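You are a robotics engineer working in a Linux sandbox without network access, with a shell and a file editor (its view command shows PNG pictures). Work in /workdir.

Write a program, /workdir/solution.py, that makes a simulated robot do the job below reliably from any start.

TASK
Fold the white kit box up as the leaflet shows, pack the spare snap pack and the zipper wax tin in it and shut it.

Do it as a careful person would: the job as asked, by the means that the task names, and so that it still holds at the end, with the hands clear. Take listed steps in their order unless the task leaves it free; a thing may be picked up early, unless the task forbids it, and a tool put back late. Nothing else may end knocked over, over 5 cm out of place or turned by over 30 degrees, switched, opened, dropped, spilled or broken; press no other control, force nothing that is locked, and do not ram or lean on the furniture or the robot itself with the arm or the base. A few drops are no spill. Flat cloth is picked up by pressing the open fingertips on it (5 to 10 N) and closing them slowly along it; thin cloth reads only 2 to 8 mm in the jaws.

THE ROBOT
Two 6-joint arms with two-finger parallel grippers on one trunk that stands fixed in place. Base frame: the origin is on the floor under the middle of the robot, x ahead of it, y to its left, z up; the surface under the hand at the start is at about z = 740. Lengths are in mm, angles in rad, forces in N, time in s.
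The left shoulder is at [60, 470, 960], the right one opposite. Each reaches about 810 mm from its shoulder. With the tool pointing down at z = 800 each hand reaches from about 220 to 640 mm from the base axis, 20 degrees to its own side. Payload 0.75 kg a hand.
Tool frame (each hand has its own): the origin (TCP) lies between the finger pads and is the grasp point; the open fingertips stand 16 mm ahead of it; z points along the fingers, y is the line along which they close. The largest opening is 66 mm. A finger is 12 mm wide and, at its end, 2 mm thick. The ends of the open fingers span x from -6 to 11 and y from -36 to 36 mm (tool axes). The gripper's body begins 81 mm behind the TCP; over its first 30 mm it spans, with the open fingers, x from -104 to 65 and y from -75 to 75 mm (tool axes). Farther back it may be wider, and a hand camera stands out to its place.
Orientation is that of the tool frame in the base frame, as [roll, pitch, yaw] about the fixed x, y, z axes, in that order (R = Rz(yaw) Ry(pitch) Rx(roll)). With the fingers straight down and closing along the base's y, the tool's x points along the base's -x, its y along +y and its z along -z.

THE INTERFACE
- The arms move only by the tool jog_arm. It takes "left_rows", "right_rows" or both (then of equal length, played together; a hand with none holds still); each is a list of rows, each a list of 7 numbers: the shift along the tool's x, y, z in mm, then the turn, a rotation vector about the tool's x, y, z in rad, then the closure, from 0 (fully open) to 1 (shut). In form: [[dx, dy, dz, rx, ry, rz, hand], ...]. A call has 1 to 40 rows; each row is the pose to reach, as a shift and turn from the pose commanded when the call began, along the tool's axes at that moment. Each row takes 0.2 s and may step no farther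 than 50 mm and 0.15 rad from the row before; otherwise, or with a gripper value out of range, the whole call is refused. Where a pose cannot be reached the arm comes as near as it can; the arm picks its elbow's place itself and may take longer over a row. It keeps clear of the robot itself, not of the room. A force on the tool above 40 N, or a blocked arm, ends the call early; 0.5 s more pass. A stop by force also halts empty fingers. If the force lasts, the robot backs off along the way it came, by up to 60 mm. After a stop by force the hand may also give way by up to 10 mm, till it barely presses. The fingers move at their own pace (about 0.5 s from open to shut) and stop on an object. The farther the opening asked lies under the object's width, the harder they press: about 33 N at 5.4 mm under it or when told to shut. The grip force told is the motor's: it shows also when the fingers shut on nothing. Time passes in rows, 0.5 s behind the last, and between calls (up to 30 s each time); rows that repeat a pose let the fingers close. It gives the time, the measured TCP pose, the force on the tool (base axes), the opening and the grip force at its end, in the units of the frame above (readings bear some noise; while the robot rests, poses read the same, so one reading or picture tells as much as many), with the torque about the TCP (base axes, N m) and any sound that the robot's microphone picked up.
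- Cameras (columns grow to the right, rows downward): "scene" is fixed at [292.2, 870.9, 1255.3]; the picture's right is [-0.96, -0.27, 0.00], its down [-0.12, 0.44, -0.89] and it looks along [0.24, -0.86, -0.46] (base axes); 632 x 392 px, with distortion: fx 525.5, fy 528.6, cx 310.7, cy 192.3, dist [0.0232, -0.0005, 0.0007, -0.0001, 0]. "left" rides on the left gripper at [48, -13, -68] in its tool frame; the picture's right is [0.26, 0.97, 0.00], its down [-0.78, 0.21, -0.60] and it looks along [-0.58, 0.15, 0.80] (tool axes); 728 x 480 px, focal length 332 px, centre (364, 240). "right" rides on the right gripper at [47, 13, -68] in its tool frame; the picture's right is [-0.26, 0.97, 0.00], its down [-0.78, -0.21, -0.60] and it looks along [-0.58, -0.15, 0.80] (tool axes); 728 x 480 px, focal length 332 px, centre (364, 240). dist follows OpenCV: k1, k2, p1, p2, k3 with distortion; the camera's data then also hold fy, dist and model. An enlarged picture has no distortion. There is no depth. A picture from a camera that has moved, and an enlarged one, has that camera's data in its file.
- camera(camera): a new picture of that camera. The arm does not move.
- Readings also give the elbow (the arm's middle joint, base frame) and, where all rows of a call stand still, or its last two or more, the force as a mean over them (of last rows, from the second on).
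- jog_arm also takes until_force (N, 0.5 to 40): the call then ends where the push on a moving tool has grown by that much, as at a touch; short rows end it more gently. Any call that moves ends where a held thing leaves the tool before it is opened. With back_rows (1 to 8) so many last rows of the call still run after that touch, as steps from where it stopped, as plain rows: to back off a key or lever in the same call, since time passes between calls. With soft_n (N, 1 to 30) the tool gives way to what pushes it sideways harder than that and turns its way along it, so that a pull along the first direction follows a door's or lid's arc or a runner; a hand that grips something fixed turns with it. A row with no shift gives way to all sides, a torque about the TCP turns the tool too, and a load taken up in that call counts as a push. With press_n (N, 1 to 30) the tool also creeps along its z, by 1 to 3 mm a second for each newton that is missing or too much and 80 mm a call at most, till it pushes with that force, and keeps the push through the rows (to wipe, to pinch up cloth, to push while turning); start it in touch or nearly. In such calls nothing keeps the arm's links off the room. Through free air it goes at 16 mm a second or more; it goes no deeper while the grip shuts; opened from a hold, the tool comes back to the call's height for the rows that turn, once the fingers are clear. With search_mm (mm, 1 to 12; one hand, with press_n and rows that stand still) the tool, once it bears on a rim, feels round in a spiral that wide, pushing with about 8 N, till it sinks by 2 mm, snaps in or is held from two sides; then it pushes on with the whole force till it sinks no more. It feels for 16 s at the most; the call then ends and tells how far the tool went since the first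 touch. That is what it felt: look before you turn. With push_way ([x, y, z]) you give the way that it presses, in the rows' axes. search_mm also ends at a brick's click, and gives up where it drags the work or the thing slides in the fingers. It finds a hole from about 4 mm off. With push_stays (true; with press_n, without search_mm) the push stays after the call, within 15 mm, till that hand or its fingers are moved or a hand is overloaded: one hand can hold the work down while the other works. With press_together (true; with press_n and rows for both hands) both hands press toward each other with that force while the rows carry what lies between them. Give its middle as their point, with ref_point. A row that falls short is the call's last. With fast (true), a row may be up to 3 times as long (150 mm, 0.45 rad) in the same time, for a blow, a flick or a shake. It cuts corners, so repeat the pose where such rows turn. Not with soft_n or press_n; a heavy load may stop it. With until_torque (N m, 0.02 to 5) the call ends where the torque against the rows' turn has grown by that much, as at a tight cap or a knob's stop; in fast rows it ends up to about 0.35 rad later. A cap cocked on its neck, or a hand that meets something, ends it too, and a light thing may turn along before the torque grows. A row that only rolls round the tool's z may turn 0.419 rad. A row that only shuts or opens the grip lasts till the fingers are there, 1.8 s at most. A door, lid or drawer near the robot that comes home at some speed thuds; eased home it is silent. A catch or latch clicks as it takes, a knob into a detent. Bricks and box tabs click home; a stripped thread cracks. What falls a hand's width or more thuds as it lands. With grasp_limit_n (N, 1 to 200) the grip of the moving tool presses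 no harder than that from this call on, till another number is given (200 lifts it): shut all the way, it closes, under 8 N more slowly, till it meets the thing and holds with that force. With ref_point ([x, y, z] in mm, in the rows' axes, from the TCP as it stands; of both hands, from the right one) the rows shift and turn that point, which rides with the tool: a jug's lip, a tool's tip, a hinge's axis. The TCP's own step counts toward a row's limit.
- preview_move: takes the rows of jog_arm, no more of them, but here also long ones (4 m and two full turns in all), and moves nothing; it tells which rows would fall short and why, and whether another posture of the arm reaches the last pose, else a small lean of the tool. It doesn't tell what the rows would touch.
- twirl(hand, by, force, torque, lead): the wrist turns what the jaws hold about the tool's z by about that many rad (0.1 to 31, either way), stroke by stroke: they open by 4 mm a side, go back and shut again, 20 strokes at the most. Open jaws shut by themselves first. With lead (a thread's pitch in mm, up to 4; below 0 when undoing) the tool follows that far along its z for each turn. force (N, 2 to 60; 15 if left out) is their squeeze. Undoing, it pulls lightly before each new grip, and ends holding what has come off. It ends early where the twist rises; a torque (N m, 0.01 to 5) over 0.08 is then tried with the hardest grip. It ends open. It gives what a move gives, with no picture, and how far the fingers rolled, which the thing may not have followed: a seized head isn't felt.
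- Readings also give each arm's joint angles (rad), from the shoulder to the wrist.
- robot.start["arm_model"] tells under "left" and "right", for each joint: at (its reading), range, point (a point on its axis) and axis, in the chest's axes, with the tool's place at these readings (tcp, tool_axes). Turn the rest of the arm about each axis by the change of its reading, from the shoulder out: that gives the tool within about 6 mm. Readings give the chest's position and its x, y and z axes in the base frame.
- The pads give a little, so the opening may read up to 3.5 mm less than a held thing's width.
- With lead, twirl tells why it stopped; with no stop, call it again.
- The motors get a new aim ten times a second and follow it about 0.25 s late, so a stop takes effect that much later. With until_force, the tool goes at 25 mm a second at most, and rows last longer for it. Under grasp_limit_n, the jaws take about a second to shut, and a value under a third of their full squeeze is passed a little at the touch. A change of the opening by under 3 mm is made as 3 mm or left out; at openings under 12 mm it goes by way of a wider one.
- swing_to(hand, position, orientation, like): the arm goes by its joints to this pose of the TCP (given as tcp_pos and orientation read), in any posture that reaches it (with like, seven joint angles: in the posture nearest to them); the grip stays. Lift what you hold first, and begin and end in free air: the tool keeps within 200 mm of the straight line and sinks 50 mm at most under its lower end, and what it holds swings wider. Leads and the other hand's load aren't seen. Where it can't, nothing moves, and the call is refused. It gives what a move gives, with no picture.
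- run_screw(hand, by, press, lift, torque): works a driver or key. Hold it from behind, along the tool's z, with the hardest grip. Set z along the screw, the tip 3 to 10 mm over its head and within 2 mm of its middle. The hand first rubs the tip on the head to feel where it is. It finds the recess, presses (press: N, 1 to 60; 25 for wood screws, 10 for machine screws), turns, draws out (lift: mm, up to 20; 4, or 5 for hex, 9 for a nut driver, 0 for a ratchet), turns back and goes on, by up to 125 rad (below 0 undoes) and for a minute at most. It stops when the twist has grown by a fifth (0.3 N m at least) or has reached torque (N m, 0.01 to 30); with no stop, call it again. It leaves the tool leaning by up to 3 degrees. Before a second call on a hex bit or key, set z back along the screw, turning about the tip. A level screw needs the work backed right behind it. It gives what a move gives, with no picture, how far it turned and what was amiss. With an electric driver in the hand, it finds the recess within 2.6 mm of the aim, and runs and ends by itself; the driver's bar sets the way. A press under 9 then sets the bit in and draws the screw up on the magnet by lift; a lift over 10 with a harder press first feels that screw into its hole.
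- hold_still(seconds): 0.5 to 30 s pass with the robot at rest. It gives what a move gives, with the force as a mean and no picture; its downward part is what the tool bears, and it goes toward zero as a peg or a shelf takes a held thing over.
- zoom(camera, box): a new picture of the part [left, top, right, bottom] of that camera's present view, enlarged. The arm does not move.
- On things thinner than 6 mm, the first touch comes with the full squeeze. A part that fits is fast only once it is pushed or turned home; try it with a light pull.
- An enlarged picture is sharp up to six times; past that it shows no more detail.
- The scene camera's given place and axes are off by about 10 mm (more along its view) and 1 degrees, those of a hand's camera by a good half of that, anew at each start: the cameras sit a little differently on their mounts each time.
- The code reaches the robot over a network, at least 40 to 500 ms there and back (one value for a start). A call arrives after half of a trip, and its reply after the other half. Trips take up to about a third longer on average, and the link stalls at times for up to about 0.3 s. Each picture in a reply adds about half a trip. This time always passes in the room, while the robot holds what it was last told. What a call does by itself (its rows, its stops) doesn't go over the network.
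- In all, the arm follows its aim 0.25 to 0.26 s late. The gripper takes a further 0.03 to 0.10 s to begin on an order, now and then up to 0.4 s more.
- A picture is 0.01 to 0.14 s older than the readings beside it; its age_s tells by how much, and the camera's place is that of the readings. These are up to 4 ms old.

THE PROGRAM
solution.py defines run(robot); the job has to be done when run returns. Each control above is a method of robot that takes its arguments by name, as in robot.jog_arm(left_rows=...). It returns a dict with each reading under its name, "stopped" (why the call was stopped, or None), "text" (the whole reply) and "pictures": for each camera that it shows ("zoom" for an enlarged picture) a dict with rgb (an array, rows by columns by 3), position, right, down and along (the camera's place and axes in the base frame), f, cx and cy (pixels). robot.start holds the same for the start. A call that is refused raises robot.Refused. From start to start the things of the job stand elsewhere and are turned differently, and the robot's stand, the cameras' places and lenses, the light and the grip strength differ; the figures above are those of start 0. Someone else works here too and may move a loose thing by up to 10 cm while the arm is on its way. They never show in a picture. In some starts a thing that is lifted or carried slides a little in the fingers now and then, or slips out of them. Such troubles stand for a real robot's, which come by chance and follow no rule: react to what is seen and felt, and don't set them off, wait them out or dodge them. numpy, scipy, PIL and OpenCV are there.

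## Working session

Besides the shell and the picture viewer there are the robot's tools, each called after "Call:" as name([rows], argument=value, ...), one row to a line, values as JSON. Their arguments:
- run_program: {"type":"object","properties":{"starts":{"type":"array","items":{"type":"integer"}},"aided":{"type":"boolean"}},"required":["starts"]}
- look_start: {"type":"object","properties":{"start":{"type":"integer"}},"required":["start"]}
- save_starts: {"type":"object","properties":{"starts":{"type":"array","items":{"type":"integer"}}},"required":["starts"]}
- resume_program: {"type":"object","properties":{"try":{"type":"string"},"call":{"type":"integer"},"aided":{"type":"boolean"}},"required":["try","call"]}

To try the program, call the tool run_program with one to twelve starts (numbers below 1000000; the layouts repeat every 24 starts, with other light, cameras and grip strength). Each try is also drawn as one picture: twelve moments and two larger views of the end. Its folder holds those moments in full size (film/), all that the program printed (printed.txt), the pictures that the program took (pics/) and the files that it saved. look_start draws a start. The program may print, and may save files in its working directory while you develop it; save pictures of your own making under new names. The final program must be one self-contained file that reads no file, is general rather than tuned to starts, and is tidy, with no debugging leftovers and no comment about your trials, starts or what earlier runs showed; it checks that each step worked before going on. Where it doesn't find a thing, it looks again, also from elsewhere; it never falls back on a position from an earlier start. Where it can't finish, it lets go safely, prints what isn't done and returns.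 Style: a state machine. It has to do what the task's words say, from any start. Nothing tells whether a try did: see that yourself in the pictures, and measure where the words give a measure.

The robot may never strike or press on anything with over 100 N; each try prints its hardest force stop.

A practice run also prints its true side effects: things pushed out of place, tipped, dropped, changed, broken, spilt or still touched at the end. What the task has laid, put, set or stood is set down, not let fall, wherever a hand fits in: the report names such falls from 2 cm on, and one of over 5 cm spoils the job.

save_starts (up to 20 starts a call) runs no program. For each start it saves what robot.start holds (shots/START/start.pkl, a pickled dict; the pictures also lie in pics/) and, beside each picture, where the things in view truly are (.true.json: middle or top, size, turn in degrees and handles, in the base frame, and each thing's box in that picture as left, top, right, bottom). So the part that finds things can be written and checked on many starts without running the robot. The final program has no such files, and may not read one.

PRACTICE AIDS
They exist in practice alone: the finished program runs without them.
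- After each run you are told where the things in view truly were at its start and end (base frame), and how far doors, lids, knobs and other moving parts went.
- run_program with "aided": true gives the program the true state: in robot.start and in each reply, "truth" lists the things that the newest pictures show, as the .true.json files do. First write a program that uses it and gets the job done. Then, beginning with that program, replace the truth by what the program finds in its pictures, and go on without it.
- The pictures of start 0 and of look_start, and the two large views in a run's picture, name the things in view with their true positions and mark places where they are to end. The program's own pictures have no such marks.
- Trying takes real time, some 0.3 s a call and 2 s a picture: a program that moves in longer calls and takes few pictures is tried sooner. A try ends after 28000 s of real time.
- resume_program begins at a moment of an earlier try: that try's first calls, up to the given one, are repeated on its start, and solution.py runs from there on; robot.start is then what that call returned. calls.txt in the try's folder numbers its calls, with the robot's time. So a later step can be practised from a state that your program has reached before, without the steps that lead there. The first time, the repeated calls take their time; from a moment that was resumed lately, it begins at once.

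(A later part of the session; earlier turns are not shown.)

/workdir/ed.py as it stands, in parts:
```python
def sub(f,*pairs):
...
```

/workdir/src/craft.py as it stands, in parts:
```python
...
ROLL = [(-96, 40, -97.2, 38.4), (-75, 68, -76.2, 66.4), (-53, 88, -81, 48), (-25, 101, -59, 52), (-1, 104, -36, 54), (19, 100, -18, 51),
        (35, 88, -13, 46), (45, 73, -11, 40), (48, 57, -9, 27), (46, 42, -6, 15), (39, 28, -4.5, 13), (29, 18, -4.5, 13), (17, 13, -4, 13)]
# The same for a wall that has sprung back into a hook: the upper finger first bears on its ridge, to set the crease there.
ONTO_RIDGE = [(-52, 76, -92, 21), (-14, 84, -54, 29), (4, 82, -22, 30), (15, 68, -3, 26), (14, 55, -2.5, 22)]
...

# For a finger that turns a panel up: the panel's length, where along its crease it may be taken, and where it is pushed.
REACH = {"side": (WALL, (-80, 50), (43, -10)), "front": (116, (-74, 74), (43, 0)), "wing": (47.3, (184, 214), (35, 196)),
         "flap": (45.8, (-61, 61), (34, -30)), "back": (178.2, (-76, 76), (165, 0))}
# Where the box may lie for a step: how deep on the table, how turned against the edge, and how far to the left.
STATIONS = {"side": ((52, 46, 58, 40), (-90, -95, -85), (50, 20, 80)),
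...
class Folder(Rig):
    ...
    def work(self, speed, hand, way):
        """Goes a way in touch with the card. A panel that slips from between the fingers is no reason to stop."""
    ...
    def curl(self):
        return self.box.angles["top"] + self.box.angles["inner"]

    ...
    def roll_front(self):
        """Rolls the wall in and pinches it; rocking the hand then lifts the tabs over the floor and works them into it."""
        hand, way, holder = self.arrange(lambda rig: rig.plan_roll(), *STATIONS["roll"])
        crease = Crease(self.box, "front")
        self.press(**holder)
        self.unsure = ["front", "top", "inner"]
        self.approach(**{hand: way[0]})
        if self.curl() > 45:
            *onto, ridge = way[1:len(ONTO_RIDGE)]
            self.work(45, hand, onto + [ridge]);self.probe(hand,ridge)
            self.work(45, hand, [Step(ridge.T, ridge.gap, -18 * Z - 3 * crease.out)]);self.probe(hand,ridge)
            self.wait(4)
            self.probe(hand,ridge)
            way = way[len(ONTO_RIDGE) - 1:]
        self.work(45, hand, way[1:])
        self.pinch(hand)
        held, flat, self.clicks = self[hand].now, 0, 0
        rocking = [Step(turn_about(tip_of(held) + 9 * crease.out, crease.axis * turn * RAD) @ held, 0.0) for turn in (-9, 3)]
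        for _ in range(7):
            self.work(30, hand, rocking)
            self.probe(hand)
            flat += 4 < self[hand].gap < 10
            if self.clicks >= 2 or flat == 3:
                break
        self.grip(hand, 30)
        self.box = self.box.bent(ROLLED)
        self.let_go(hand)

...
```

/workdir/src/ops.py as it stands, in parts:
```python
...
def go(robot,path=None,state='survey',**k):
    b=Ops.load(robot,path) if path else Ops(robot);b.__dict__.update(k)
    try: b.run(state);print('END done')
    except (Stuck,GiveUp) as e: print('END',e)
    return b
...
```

```bash
cd /workdir && cat src/pack.py
```

```text
from craft import *
# ---8<---
# ---------------------------------------------------------------- packing and shutting

SQUEEZE = 14.0
FLAP = 45.8
TUCK_SLOPE = 150


class Packer(Folder):
    """Puts the things into the box and shuts it."""

    def __init__(self, robot):
        super().__init__(robot)
        self.held = self.on_lid = None

    # -- packing

    def lies_inside(self, item):
        """Whether the thing lies on the box's floor, clear of where the wings and the flap come down."""
        corners = apply(inv(self.box.T) @ item.T, item.corners)
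        return np.abs(corners[:, 0]).max() < 75 and np.abs(corners[:, 1] - 5).max() < 56

    def places_for(self, item):
        """Where across the box the thing may be put, beside what lies there already."""
        taken = [apply(inv(self.box.T) @ other.T, other.corners)[:, 0] for other in self.items
                 if other is not item and other.packed]
        half = item.corners[:, 0].max()
        for side in (1, -1):
            inner = max((side * corners).max() for corners in taken) if taken else -np.inf
            if inner + 2 * half + 5 < 72:
                yield side * (np.clip((inner + 72) / 2, abs(item.across), 70 - half) if taken else abs(item.across))

    def without(self, item):
        """The same scene, in which the thing is no obstacle."""
        trial = copy.copy(self)
        trial.items = [other for other in self.items if other is not item]
        return trial

    def plan_transfer(self, item):
        """A hand, and its poses for taking the thing and for setting it down."""
        trial = self.without(item)
        walls, options = standing(self.box), []

        def fits(hand, step, room):
            return trial.allowed(hand, [step, step.shifted(80 * Z)]) and clearance(hand, step, walls) > room
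        for hand, (grasp, turns) in itertools.product(HANDS, item.grasps()):
            pick = next((step for gap in (OPEN, item.width + 10) if fits(hand, step := Step(item.T @ grasp, gap), 3)), None)
            for turn, across in itertools.product(turns, self.places_for(item)) if pick else ():
                put = Step(self.box.T @ pose(rot(Z * turn * RAD), [across, 3, 2 * HALF_CARD]) @ grasp, item.width + 9)
                if fits(hand, put, 1):
                    spare = min(0.3, *(self[hand].spare(step.T) for step in (pick, put)))
                    wrist = abs(joints(hand, pick.T)[5] - joints(hand, put.T)[5])
                    options.append((spare - 2 * (1 + grasp[2, 2]) - 0.03 * wrist, hand, pick, put))
        if not options:
            raise Stuck(f"no hand can take the {item.name} to the box")
        return max(options, key=lambda option: option[0])[1:]

    def aim_at(self, hand, item):
        """Looks at the thing from the hand above it; tells whether it lies where it was thought to."""
        view = self.picture(hand)
        share, T = item.fit(view, item.T, 10)
        if share < 0.5:
            self.spot_items([view, self.picture("scene")])
            return False
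        moved, item.T = offset(T, item.T), T
        return np.linalg.norm(moved[:2]) < 8 and abs(moved[5]) < 0.15

    def transfer(self, item):
        """Takes the thing and sets it down in the box, carrying it as low as the walls allow."""
        for _ in range(4):
            hand, pick, put = self.plan_transfer(item)
            self.approach(**{hand: pick.shifted(70 * Z)})
            before = item.T
            if self.aim_at(hand, item):
                break
            if not item.seen:
                raise Stuck(f"the {item.name} is no longer there")
        else:
            raise Stuck(f"the {item.name} does not stay in one place")
        pick = Step(item.T @ inv(before) @ pick.T, pick.gap)
        self.place(60, **{hand: [pick.shifted(30 * Z), pick]})
        self.grip(hand, 0, grasp_limit_n=SQUEEZE)
        self.held, item.put = (hand, item, pick), False
        self.probe(hand, pick)
        self.carry_item([Step(pick.shifted(70 * Z).T, 0.0)], 80)
        self.set_down(put, self.confirm)
        item.put = True
        self.park(hand)

    def holds_item(self):
        hand, item, _ = self.held
        return item.width - 7 < self[hand].gap < item.width + 4

    def carry_item(self, way, speed):
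        hand, item, _ = self.held
        if not (self.holds_item() and self.place(speed, 2.5, **{hand: way}) and self.holds_item()):
            raise Stuck(f"the {item.name} is not in the fingers")

    def set_down(self, put, check=None):
        """Takes the held thing over the walls to a place, lowers it until it is borne there, and lets it go."""
        hand, item, pick = self.held
        self.carry_item(self.route(hand, self[hand].step, Step(put.shifted(68 * Z).T, 0.0), 1, TABLE + 72), 150)
        if check:
            check()
        self.carry_item([Step(put.shifted(8 * Z).T, 0.0)], 60)
        self.move(20, **{hand: [Step(put.T, 0.0, -1.5 * Z)]})
        self.probe(hand, put)
        self.grip(hand, put.gap, grasp_limit_n=200)
        self.held, item.T = None, put.T @ inv(pick.T) @ item.T
        self.move(60, True, **{hand: [self[hand].step.shifted(70 * Z)]})

    def plan_fetch(self, item):
        """A way for a fingertip to draw a far thing over the table to where a hand can take it."""
        trial = self.without(item)
        others = np.vstack([card_points(self.box), trial.obstacles])
        top = apply(item.T, THICKNESS * Z) - 8 * lift(self.room.inward)
        trial.room = copy.copy(self.room)
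        trial.room.back = max(self.room.back + 10, self.room.depth(top) + 28)
        hand = min(HANDS, key=lambda hand: np.linalg.norm(top - SHOULDER[hand]))
        heading, there = heading_of(top - SHOULDER[hand]), copy.copy(item)
        shifts = [rot(Z * (heading + turn) * RAD) @ X * -far for far in range(50, 200, 35) for turn in range(-75, 76, 15)]
        room = min(48, np.linalg.norm((others - top)[:, :2], axis=1).min() - 3)
        for shift in sorted(shifts, key=lambda shift: max(500, np.linalg.norm((top + shift - SHOULDER[hand])[:2])) + 0.2 * np.linalg.norm(shift)):
            there.T = pose(p=0.8 * shift) @ item.T
            gaps = np.linalg.norm((others[:, None] - [top + shift * t for t in (0.25, 0.5, 0.75, 1)])[..., :2], axis=-1)
            if gaps.min() > room and self.room.depth(top + shift) > 60:
                if self.without(item).imagine(self.box, lambda rig: rig.plan_transfer(there)):
                    for pitch, swing, roll in itertools.product((75, 65, 58, 52), (0, -15, 15), (0, 90, -90, 150, -150)):
                        way = [fingertip(pointing(heading + swing, pitch, roll), top + shift * t) for t in np.linspace(0, 1, 5)]
                        if trial.allowed(hand, way + [Step(way[0].shifted(60 * Z).T, OPEN)]):
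                            if all(clearance(hand, step, standing(self.box)) > 8 for step in way):
                                return hand, way
        raise Stuck(f"the {item.name} is out of reach")

    def fetch(self, item):
        hand, way = self.arrange(lambda rig: rig.plan_fetch(item), *STATIONS["lid"])
        self.approach(**{hand: Step(way[0].shifted(60 * Z).T, OPEN)})
        if self.aim_at(hand, item):
            hand, way = self.plan_fetch(item)
            self.place(60, **{hand: [way[0].shifted(10 * Z)]})
            self.move(30, **{hand: [way[0], Step(way[0].T, 0.0, -6 * Z)]})
            self.move(50, **{hand: [Step(step.T, 0.0, -6 * Z) for step in way[1:]]})
            self.release(hand)
        self.park(hand)

    # -- shutting

    def slope(self):
        return self.box.angles["back"] + self.box.angles["lid"]

    def closed_to(self, slope, flap=None):
        """The box with its lid turned so far over from flat, the back wall having gone first."""
        back = min(90, slope - ramp(slope, (40, 0), (100, 10)))
        return self.box.bent({"back": back, "lid": slope - back, "flap": flap or self.box.angles["flap"]})

    def closer(self, slope, swing, flip):
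        """The shut fingers on the outside of the lid. They begin at its end and slide toward its crease."""
        point = apply(self.closed_to(slope).frames()["lid"], [0, LID_END - ramp(slope, (60, 12), (125, 63)), -HALF_CARD])
        R = Crease(self.box, "back").facing(ramp(slope, (90, 32), (150, 50)), swing, flip)
        return Step(holding(R, [2.5, 0, TIP], point), 0.0)

    def tucks(self, top):
        """Ways for the free hand: a fence before the front wall, then the upright back of a finger pushes the flap's edge in."""
        crease, back = Crease(self.box, "front"), self.box.T[:3, 1]
        box = self.box if abs(self.slope() - TUCK_SLOPE) < 8 else self.closed_to(TUCK_SLOPE)
        first = np.clip(box.angles["flap"], 50, 70) - 12
        edges = [apply(box.bent({"flap": flap}).frames()["flap"], [0, LID_END + FLAP, -HALF_CARD])
                 for flap in np.linspace(first, top + TUCK_SLOPE - box.angles["back"] - box.angles["lid"], 8)]
        points = [edge - min(below, edge[2] - TABLE - 64) * Z for edge, below in zip(edges, np.linspace(7, 12, 8))]
        for swing, flip, pitch in itertools.product(SWINGS, (90, -90), (45, 55)):
            low, steep = (crease.facing(p, swing, flip) for p in (pitch, 72))
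            corner = [2.5, math.copysign(2, steep[:, 1] @ back), TIP]
            fence = Step(holding(low, corner, self.box.point(0, -69, 45)), 0.0)
            arc = [Step(holding(steep, corner, point), 0.0) for point in points]
            yield [fence.shifted(-30 * back), fence], [arc[0].shifted(-25 * back)], arc

    def plan_tuck(self, hand, turned, top):
        """The free hand's way, clear of the hand on the lid."""
        swept = np.vstack([standing(self.closed_to(slope), ["front", "top", "inner"]) for slope in range(110, TUCK_SLOPE + 1, 8)])
        taken = Sweep(hand, [self.closer(slope, *turned) for slope in (TUCK_SLOPE, 166)])
        ways = ((fence, start, arc) for fence, start, arc in self.tucks(top)
                if taken.leaves(arc[-1]) > 6 and clearance(OTHER[hand], fence[-1], swept) > 5)
        return self.choose(OTHER[hand], ways, standing(self.box, carried_by("back")), 0)

    def plan_shut(self):
        """The hand for the lid and how it is turned, and the other hand's way to its place as a fence."""
        hand = Crease(self.box, "back").hand()
        for turned in itertools.product(SWINGS, (90, -90)):
            way = [self.closer(slope, *turned) for slope in np.linspace(25, 180, 12)]
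            if self.allowed(hand, way + [self.above(hand, way[0]), self.above(hand, way[-1])]):
                if tuck := self.imagine(self.box, lambda rig: rig.plan_tuck(hand, turned, 112)):
                    return hand, turned, tuck[0]
        raise Stuck("the hands have no room to shut the box")

    def insist(self, hand, goal, way, forces):
        """Pushes harder while the fingertip stays behind its goal; gives how far behind it is in the end."""
        for force in forces:
            if (tip_of(goal.T) - self[hand].tip) @ way > 2.5:
                self.probe(hand, goal)
                self.work(20, hand, [Step(goal.T, 0.0, force * way)])
        self.probe(hand, goal)
        return (tip_of(goal.T) - self[hand].tip) @ way

    def turn_lid(self, slope, speed, forces):
        """Takes the finger on the lid to a slope, bearing down with one force after the other; tells whether the lid came along."""
        hand, turned = self.on_lid
        slopes = np.linspace(self.slope(), slope, 2 + round(abs(slope - self.slope()) / 10))[1:]
        way = [Step(self.closer(s, *turned).T, 0.0, -forces[0] * Z) for s in slopes]
        self.work(speed, hand, way)
        self.box, self.unsure = self.closed_to(slope), ["back", "lid"]
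        return self.insist(hand, way[-1], -Z, forces[1:]) < 5

    def reach_for_lid(self):
        """Sets one hand behind the lid and the other as a fence before the front wall; gives the fence's way back."""
        hand, turned, fence = self.arrange(lambda rig: rig.plan_shut(), *STATIONS["lid"])
        first = self.closer(self.slope() - 15, *turned)
        self.on_lid = hand, turned
        self.approach(**{hand: first.shifted(30 * self.box.T[:3, 1]), OTHER[hand]: fence[0]})
        self.place(50, **{hand: [first], OTHER[hand]: fence[1:]})
        return {OTHER[hand]: fence[:1]}

    def lower_lid(self):
        """Pushes the back wall upright and the lid over until its flap hangs just above the front wall."""
        away = self.reach_for_lid()
        self.turn_lid(TUCK_SLOPE, 40, (0, 1.5, 3, 5, 7))
        self.move(60, True, **away)

    def tuck_flap(self, top):
        """Bends the flap in with the free hand and lowers the lid with it; tells whether the lid went down freely."""
        hand, back = OTHER[self.on_lid[0]], self.box.T[:3, 1]
        fence, start, arc = self.plan_tuck(*self.on_lid, top)
        self.place(60, **{hand: start})
        self.work(25, hand, arc)
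        self.insist(hand, arc[-1], back, (0.7, 1.4, 2.1))
        free = self.turn_lid(166, 20, (3, 5, 7, 9))
        self.move(50, True, **{hand: [arc[-1].shifted(10 * Z - 45 * back), Step(fence[0].shifted(-30 * back).T, OPEN)]})
        return free

    def flap_inside(self):
        """Whether the box's front looks evenly pale. A flap that sticks out shows its brown edge and shades the wall."""
        view = self.picture(OTHER[self.on_lid[0]])
        across, height = np.meshgrid(np.arange(-40, 41, 4), np.arange(20, 72, 0.5))
        pixels = view.project(apply(self.box.T, np.stack([across, np.full(across.shape, -68), height], -1)))
        pallor = np.percentile(map_coordinates(view.pallor, pixels.T[::-1], order=1), 60, axis=0)
        return pallor.min() > 0.25 * np.percentile(pallor, 90)

    def press_lid(self):
        hand, turned = self.on_lid
        self.turn_lid(180, 20, (0, 2, 4, 6))
        self.move(20, **{hand: [Step(self.closer(180, *turned).T, 0.0, self[hand].push - 3 * Z)]})
        self.probe(hand)
        self.wait(6)
        self.box = self.box.bent(SHUT)
        self.release(hand)
        self.park(OTHER[hand])
        self.park(hand)
```

```bash
cd /workdir && cat runs/069_start46/log.txt | cut -c1-260
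```

```text
resume ('066_start46', 306, 'roll') 0.8000000000000682
#== state roll call 306
#-- rolling the front wall 1 call 306
  holder left [11. 40.] pitch 42
    confirm 435 0.84 [ 0.5  0.3 -0. ]
    probe front=90 top=42 inner=117 s+=86 tilt 0 true-est [ 4.2  0.9 -0.2] gap 16.6 F [ -7.1 -19.6   9.8] err None
    probe front=90 top=56 inner=122 s+=88 tilt 0 true-est [ 5.2  3.9 -0.2] gap 8.4 F [ -7.1 -19.7   9.3] err None
    probe front=90 top=60 inner=120 tilt 0 true-est [ 5.2  3.9 -0.2] gap 8.2 F [ -6.8 -19.4   6.8] err None
    probe front=90 top=60 inner=120 tilt 0 true-est [ 5.2  3.9 -0.2] gap 8.2 F [ -7.2 -20.2   6.7] err None
look #337 t=672 front=52 top=32 inner=71 s-=89 e--=90 e-+=92 s+=85 e+-=83 e++=94 est: front=50 top=34 inner=72 fit 0.79 moved [1.5 3.6 0.5] tilt 0 true-est [ 4.7  0.3 -0.7]
    items [2. 1.] [ 8. -9.]
#== state roll call 337
#-- rolling the front wall 2 call 337
  holder left [-12.  40.] pitch 42
    confirm 378 0.76 [ 0.6 -0.2 -0. ]
    probe front=90 top=34 inner=72 s-=89 e--=90 e-+=92 s+=83 e+-=93 e++=94 tilt 0 true-est [ 4.7  0.3 -0.7] gap 34.9 F [-1.7 -5.6 -0.5] err [0.2 0.5 2.9]
    probe front=87 top=43 inner=81 s+=84 tilt 0 true-est [ 3.7  0.3 -0.7] gap 39.5 F [ 7.8  7.7 24.3] err [-2.  -2.2 -3.1]
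    probe front=86 top=52 inner=75 s-=89 e--=90 e-+=92 s+=85 e+-=89 e++=94 tilt 0 true-est [ 3.7  0.3 -0.7] gap 38.8 F [ 8.6  5.2 24.3] err [-2.1 -2.2 -3.6]
    probe front=90 top=60 inner=119 tilt 0 true-est [ 3.7  1.3 -0.7] gap 8.3 F [-3.4 -9.1  2. ] err None
    probe front=90 top=61 inner=119 tilt 0 true-est [ 2.7  1.3 -0.7] gap 8.3 F [ -4.5 -11.2   3.9] err None
    probe front=90 top=61 inner=119 tilt 0 true-est [ 2.7  1.3 -0.7] gap 8.3 F [ -5.  -10.    1.8] err None
look #374 t=739 front=52 top=34 inner=71 s-=89 e--=90 e-+=92 s+=85 e+-=83 e++=94 est: front=50 top=34 inner=73 fit 0.80 moved [-0.7  3.7 -1.2] tilt 0 true-est [ 3.4  0.6 -0.5]
    items [2. 1.] [3. 1.]
#== state roll call 374
#-- rolling the front wall 3 call 374
  holder left [11. 40.] pitch 42
END cap
```

```bash
cd /workdir && grep -n "ROLL_AGAIN" -B2 -A2 keep/src_066/craft.py | head -40; cat ed.py; cat mockall.sh; cat mock.py; cat plan.py
```

```text
13-        (35, 88, -13, 46), (45, 73, -11, 40), (48, 57, -9, 27), (46, 42, -6, 15), (39, 28, -4.5, 13), (29, 18, -4.5, 13), (17, 13, -4, 13)]
14-# The same for a wall that has been rolled before and has sprung back into a hook.
15:ROLL_AGAIN = [(-52, 76, -92, 21), (-14, 84, -54, 29), (13, 90, -25, 36), (34, 88, -8, 42), (42, 72, -4, 38), (44, 57, -4, 27),
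16-              (42, 42, -4, 16)] + ROLL[-3:]
17-
--
269-    def rolls(self):
270-        """Ways for one finger to roll the front wall's upper part in, while the other backs the wall."""
271:        crease, places = Crease(self.box, "front"), ROLL_AGAIN if self.curl() > 45 else ROLL
272-        for swing, flip in itertools.product(SWINGS, (90, -90)):
273-            yield [[blade(crease.facing(math.atan2(a - c, b - d) / RAD, swing, flip), crease.at(-a, b), -crease.out,
def sub(f,*pairs):
    s=open('/workdir/src/'+f).read()
    for a,b in pairs:
        if isinstance(a,tuple):
            i=s.index(a[0]);j=s.index(a[1],i) if a[1] else len(s);s=s[:i]+b+s[j:]
        else:
            assert s.count(a)==1,(f,a,s.count(a));s=s.replace(a,b)
    open('/workdir/src/'+f,'w').write(s)
#!/bin/bash
# mockall.sh starts...
cd /workdir; printf '%s\n' "$@" | xargs -P2 -I{} sh -c 'python mock.py {} > /tmp/mock_{}.txt 2>&1'; for n in "$@"; do sed 's/#//g; s/\. */ /g' /tmp/mock_$n.txt | cut -c1-${W:-700}; done
"""kinematic dry run: python mock.py start   (pictures are those of the start; Dev.mock=True; calibrate is skipped)"""
import os;os.environ['OMP_NUM_THREADS']=os.environ['OPENBLAS_NUM_THREADS']='1'
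import sys,pickle,json,glob,runpy,copy; sys.path.insert(0,'/workdir/src')
from ops import *
import rig
class Refused(Exception):pass
class Fake:
    Refused=Refused
    def __init__(s,n):
        d=pickle.load(open(f'/workdir/shots/{n}/start.pkl','rb'));s.pics=d['pictures']
        s.truth=json.load(open(glob.glob(f'/workdir/shots/{n}/pics/*scene*.true.json')[0]))['things']
        s.T={h:pose(Rotation.from_euler('xyz',d[h+'_orientation']).as_matrix(),d[h+'_tcp_pos']) for h in HANDS};s.gap={h:66. for h in HANDS};s.t=0;s.n=0
        s.start=dict(s.rep(),pictures=s.pics)
    def rep(s):
        r=dict(time_s=s.t,stopped=None,text='',truth=s.truth,pictures={})
        for h in HANDS:
            r.update({h+'_tcp_pos':s.T[h][:3,3].tolist(),h+'_orientation':Rotation.from_matrix(s.T[h][:3,:3]).as_euler('xyz').tolist(),h+'_finger_gap':max(s.gap[h],47 if getattr(s,'limit',200)<100 else 1.8),h+'_ft_force':[0,0,0],h+'_finger_force':0})
        return r
    def jog_arm(s,left_rows=None,right_rows=None,**k):
        rows={h:r for h,r in zip(HANDS,(left_rows,right_rows)) if r};T0=dict(s.T);s.limit=k.get('grasp_limit_n',getattr(s,'limit',200));s.n+=1;warn={}
        N=len(next(iter(rows.values())));assert 1<=N<=40
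        for i in range(N):
            for h,r in rows.items():
                T=T0[h]@pose(rot(r[i][3:6]),r[i][:3]);D=inv(s.T[h])@T;assert 0<=r[i][6]<=1
                assert np.linalg.norm(D[:3,3])<=50 and np.linalg.norm(rotvec(D[:3,:3]))<=.15
                q0=joints(h,s.T[h]);s.T[h]=T;s.gap[h]=66*(1-r[i][6]);q=joints(h,T)
                if (q<JOINT_LOW).any() or (q>JOINT_HIGH).any() or np.abs(forward(h,q)-T).max()>.5 or np.abs(q-q0).max()>.6: warn[h+' limit']=q.round(2).tolist()
                if q[4]<.12: warn[h+' singular']=q.round(2).tolist()
                p=hand_points(h,Step(T,s.gap[h]))
                if ((p[:,0]<182)&(p[:,2]<836)).any(): warn[h+' stand']=1
                if hasattr(Fake,'room') and Fake.room.depth(p).max()>Fake.room.back: warn[h+' back']=round(Fake.room.depth(p).max()-Fake.room.back)
            g=clearance('left',Step(s.T['left'],s.gap['left']),hand_points('right',Step(s.T['right'],s.gap['right'])))
            if g<warn.get('hands',5): warn['hands']=round(g,1)
        s.t+=N*.2+.5
        key=tuple(sorted(warn))
        if warn and key!=getattr(s,'last',None):
            import traceback;print('WARN call',s.n,warn,[f.name for f in traceback.extract_stack()[-7:-2]])
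        if warn or s.n>getattr(s,'lastn',0)+3: s.last=key
        if warn: s.lastn=s.n
        return s.rep()
    def hold_still(s,seconds): s.t+=seconds;s.n+=1;return s.rep()
    def camera(s,camera): s.n+=1;return dict(stopped=None,text='taken',truth=s.truth,pictures={camera:s.pics[camera]})
    def zoom(s,camera,box): s.n+=1;return dict(stopped=None,text='taken',truth=s.truth,pictures={'zoom':s.pics[camera]})
import motion;motion.trailing=lambda h,T:(np.zeros(6),np.zeros(6));motion.STIFFNESS=motion.STIFFNESS*1e6
Ops.mock=True
def load(c,robot,path):
    s=c.__new__(c);s.__dict__.update(pickle.load(open(path,'rb')));s.robot=robot;s.views=[];s.reply=robot.start;Fake.room=s.room
    for h in HANDS: robot.T[h]=s[h].told;robot.gap[h]=s[h].gap;s[h].aim=Step(s[h].told,s[h].gap)
    return s
Ops.load=classmethod(load)
import builtins;P=builtins.print
builtins.print=lambda *x,**k:P(*x,**{'end':'\n' if '-v' in sys.argv else ' ',**k}) if 'file' in k or '-v' in sys.argv or (x and str(x[0]).startswith(('WARN','In state','#c','#s','#f','END'))) else None
import functools
for n in [int(a) for a in sys.argv[1:] if a!='-v'] or [20]:
    def calibrate(s):
        s.calibration.misfits=0
        s.box=Box(pickle.load(open('/workdir/scenes.pkl','rb'))[n][1]);s.room=Fake.room=pickle.load(open('/workdir/rooms.pkl','rb'))[n];s.park(*HANDS)
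        for h in HANDS:
            for st in s.viewpoints(h,4): s.travel(**{h:st})
            s.park(h)
    Rig.calibrate=calibrate
    F=Fake(n);t=time.time()
    try: runpy.run_path('/workdir/solution.py')['run'](F);P(n,'ok',F.n,'calls',round(F.t),'s; cpu',round(time.time()-t))
    except (Stuck,GiveUp) as e: P(n,'STUCK',e)
import os;os.environ['OMP_NUM_THREADS']=os.environ['OPENBLAS_NUM_THREADS']='1'
import sys,json,glob; sys.path.insert(0,'/workdir/src')
from ops import *
S=pickle.load(open('/workdir/scenes.pkl','rb'));ROOMS=pickle.load(open('/workdir/rooms.pkl','rb'))
def stage(n):
    A={}
    if n>=1: A|={('side',s):87.5 for s in(-1,1)}|{('ear',s,w):-15 for s in(-1,1) for w in(-1,1)}
    if n>=2: A|={('ear',s,w):90 for s in(-1,1) for w in(-1,1)}
    if n>=3: A|={'front':45}
    if n>=4: A|={'front':90,'top':93,'inner':87}
    if n>=5: A|={('wing',s):97 for s in(-1,1)}
    if n>=6: A|={'flap':61}
    if n>=7: A|={'back':40}
    return A
def make(n,st=0,items=True):
    class R: start=pickle.load(open(f'/workdir/shots/{n}/start.pkl','rb'))
    b=Job(R);b.room=ROOMS[n];b.box=Box(S[n][1],stage(st))
    th={t['name']:t for t in json.load(open(glob.glob(f'/workdir/shots/{n}/pics/*scene*.true.json')[0]))['things']}
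    for it in b.items:
        t=th[it.name];it.T=pose(rot(Z*t['yaw']*RAD),[*t['centre'][:2],TABLE]) if items else None
    return b
def fmap(b,plans,depths,turns,acrosses):
    for t in turns:
        print('turn',t,'across',acrosses)
        for d in depths:
            row=[]
            for a in acrosses:
                box=b.station(d,t,a);row.append(''.join(k if b.imagine(box,p) else '.' for k,p in plans.items())+('*' if abs(b.room.depth(box.T[:3,3])-d)>1 or abs(box.T[1,3]-a)>4 else ' '))
            print('  ',d,*row)
```

```bash
cd /workdir && python - <<'E'
from ed import sub
sub('craft.py',
 (("# The same for a wall that has sprung back into a hook","\n\n\n# For a finger that turns"),
 """# The same for a wall that has been rolled before and has sprung back into a hook.
ROLL_AGAIN = [(-52, 76, -92, 21), (-14, 84, -54, 29), (13, 90, -25, 36), (34, 88, -8, 42), (42, 72, -4, 38), (44, 57, -4, 27),
              (42, 42, -4, 16)] + ROLL[-3:]"""),
 (("        if self.curl() > 45:\n            *onto","        self.work(45, hand, way[1:])\n        self.pinch"),""))
E
cat > solution.py <<'E'
import sys; sys.path.insert(0,'/workdir/src')
from ops import *
def run(robot):
    go(robot)
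E
diff keep/src_066/craft.py src/craft.py; time W=400 ./mockall.sh $(seq 0 23) 
```

```text
38c38,39
<     away = {"front": (0, 1), "back": (0, -0.01)}.get(name) or (-name[1], 0)
---
>     if kind(name) == "side":
>         return [(-name[1] * u, v) for u in (22, 0) for v in (12, -12, 35)]
40c41
<     return sorted(spots, key=lambda spot: abs(np.dot(spot, away) - 25) + 0.2 * math.hypot(*spot))
---
>     return sorted(spots, key=lambda spot: (name == "front") * abs(spot[1] - 25) + 0.2 * math.hypot(*spot))
104c105,106
<             goal = next((box for box in self.stations(*places) if self.imagine(box, plan)), None)
---
>             others = (box for box in self.stations(*places) if np.abs(box.corners() - self.box.corners()).max() > 10)
>             goal = next((box for box in others if self.imagine(box, plan)), None)
168c170
<             if "left the tool" not in self.reply["stopped"]:
---
>             if "left the tool" not in self.reply["text"]:
234,238c236,241
<     def twists(self, name, inward, places, bends):
<         """Ways to hold a panel by its faces at a place on its edge, and turn it with the hand."""
<         for place, tilt, flip in itertools.product(places, (0, 10, -10, 18, -18), (1, -1)):
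<             grasp = holding(rot(Z * tilt * RAD) @ axes(lift(inward), y=flip * Z), [2.5, 0, TIP], lift(place) + 16 * lift(inward))
<             way = [Step(self.box.bent(angles).frames()[name] @ grasp, 0.0) for angles in bends]
---
>     def twists(self, ear, bends):
>         """Ways to hold an ear by its faces, far enough from its crease for a finger to fit into the fold, and turn it."""
>         _, s, w = ear
>         for tilt, flip in itertools.product((0, 10, -10, 14, -14), (1, -1)):
>             grasp = holding(rot(Z * tilt * RAD) @ axes(-s * X, y=flip * Z), [2.5, 0, TIP], [s * 123.7, w * 101, 0])
>             way = [Step(self.box.bent(angles).frames()[ear] @ grasp, 0.0) for angles in bends]
246,247c249
<         ways = self.twists(ear, (-s, 0), [(s * 139.7, w * v) for v in (101, 94, 87)], bends)
<         way, = self.choose(hand, ways, standing(self.box, [side, ear]))
---
>         way, = self.choose(hand, self.twists(ear, bends), standing(self.box, [side, ear]))
291a294
>         rocking = [Step(turn_about(tip_of(held) + 9 * crease.out, crease.axis * turn * RAD) @ held, 0.0) for turn in (-9, 3)]
293,294c296
<             self.work(30, hand, [Step(turn_about(tip_of(held) + 9 * crease.out, crease.axis * turn * RAD) @ held, 0.0, -push * Z)
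<                                  for turn, push in ((-9, 0), (3, 4 * flat))])
---
>             self.work(30, hand, rocking)
slide [360 9  50 ] -90 carry [364 9  20 ] -8 carry [488 9   0 ] 90 carry [430 9 -50 ] 20 END done 0 ok 339 calls 781 s; cpu 8
slide [304 3  50 ] -90 carry [312 9  20 ] -8 carry [437 0 ] 90 carry [379 2 -50 ] 20 END done 1 ok 340 calls 787 s; cpu 13
slide [311 3  50 ] -90 slide [311 3  50 ] -90 carry [315 3  20 5] -8 carry [439 3   0 ] 90 carry [381 3 -50 ] 20 END done 2 ok 348 calls 793 s; cpu 14
slide [308 2  50 ] -90 carry [312 2  20 ] -8 carry [436 2   0 ] 90 carry [378 2 -50 ] 20 END done 3 ok 342 calls 808 s; cpu 14
slide [308 8  50 ] -90 slide [308 8  50 ] -90 carry [313 20 ] -8 carry [437 2   0 ] 90 carry [379 6 -50 ] 20 fetch spare snap pack END done 4 ok 359 calls 835 s; cpu 16
slide [308 9  50 ] -91 carry [312 4  20 ] -9 carry [436 1   0 ] 89 carry [377 3 -50 ] 19 END done 5 ok 343 calls 786 s; cpu 15
slide [303 2  50 ] -90 carry [304 50 ] -90 carry [307 1  20 ] -8 carry [431 1   0 ] 90 carry [373 -50 ] 20 END done 6 ok 352 calls 831 s; cpu 16
slide [307 6  50 ] -90 carry [311 8  20 ] -8 carry [436 0 ] 90 carry [378 4 -50 ] 20 END done 7 ok 341 calls 803 s; cpu 15
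slide [311 9  50 ] -90 carry [315 8  20 ] -8 carry [439 8   0 ] 90 carry [381 6 -50 ] 20 fetch spare snap pack WARN call 308 {'right back': 1} ['fetch', 'fetch', 'approach', 'travel', 'move'] END done 8 ok 350 calls 809 s; cpu 15
slide [311 9  50 ] -90 carry [316 2  20 ] -8 carry [440 3   0 ] 90 carry [382 7 -50 ] 20 END done 9 ok 340 calls 800 s; cpu 14
slide [361 7  50 ] -90 carry [361 7  50 ] -90 carry [365 5  20 ] -8 carry [489 4   0 ] 90 carry [431 -50 ] 20 fetch spare snap pack WARN call 315 {'right back': 15} ['fetch', 'fetch', 'approach', 'travel', 'move'] END done 10 ok 357 calls 817 s; cpu 11
slide [311 8  50 ] -89 carry [316 20 ] -7 carry [440 2   0 ] 91 carry [382 7 -50 ] 21 END done 11 ok 338 calls 777 s; cpu 14
slide [303 4  50 ] -90 carry [303 4  50 ] -90 WARN call 138 {'right stand': 1} ['ears', 'fold_ear', 'approach', 'place', 'move'] carry [307 1  20 ] -8 carry [431 0 ] 90 carry [372 5 -50 ] 20 END done 12 ok 349 calls 815 s; cpu 17
slide [312 4  50 ] -90 slide [312 4  50 ] -90 carry [316 5  20 ] -8 carry [440 6   0 ] 90 carry [382 8 -50 ] 20 END done 13 ok 349 calls 814 s; cpu 16
In state sides: there is no place on the table where the hands have room for it In state sides: there is no place on the table where the hands have room for it In state sides: there is no place on the table where the hands have room for it In state sides: there is no place on the table where the hands have room for it In state sides: there is no place on the table where the hands have room for it 
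slide [313 50 ] -90 carry [317 1  20 ] -8 carry [441 1   0 ] 90 carry [383 3 -50 ] 20 END done 15 ok 341 calls 805 s; cpu 15
slide [309 7  50 ] -90 carry [309 7  50 ] -90 carry [313 8  20 ] -8 carry [437 9   0 ] 90 carry [380 2 -50 ] 20 END done 16 ok 350 calls 817 s; cpu 17
slide [357 2  50 ] -90 carry [361 30 3] -8 carry [484 9   0 ] 90 carry [426 6 -50 ] 20 END done 17 ok 340 calls 802 s; cpu 11
slide [346 5  50 ] -90 carry [346 5  50 ] -90 carry [350 6  20 ] -8 carry [474 7   0 ] 90 carry [416 8 -50 ] 20 fetch spare snap pack WARN call 319 {'right back': 23} ['fetch', 'fetch', 'approach', 'travel', 'move'] END done 18 ok 361 calls 836 s; cpu 12
slide [305 3  50 ] -90 WARN call 130 {'right stand': 1} ['ears', 'fold_ear', 'approach', 'place', 'move'] carry [309 3  20 ] -8 carry [433 3   0 ] 90 carry [375 3 -50 ] 20 END done 19 ok 341 calls 794 s; cpu 15
slide [359 1  50 ] -90 carry [363 1  20 ] -8 carry [487 2   0 ] 90 carry [429 2 -50 ] 20 END done 20 ok 340 calls 784 s; cpu 13
slide [360 1  50 ] -90 carry [364 3  26 6] -8 carry [488 4   0 ] 90 carry [430 6 -50 ] 20 fetch zipper wax tin WARN call 308 {'right back': 1} ['fetch', 'fetch', 'approach', 'travel', 'move'] WARN call 312 {'right limit': [0 44, 0 64, 1 83, 1 4, 0 21, 3 04]} ['state', 'pack', 'fetch', 'fetch', 'move'] END done 21 ok 350 calls 817 s; cpu 14
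slide [310 8  50 ] -90 carry [314 9  20 ] -8 carry [439 0 ] 90 carry [381 2 -50 ] 20 END done 22 ok 340 calls 784 s; cpu 15
slide [312 2  50 ] -90 slide [312 2  50 ] -90 carry [316 4  20 ] -8 carry [440 5   0 ] 90 carry [382 7 -50 ] 20 END done 23 ok 351 calls 820 s; cpu 15
real	3m15.726s
user	6m17.861s
sys	0m2.697s
```

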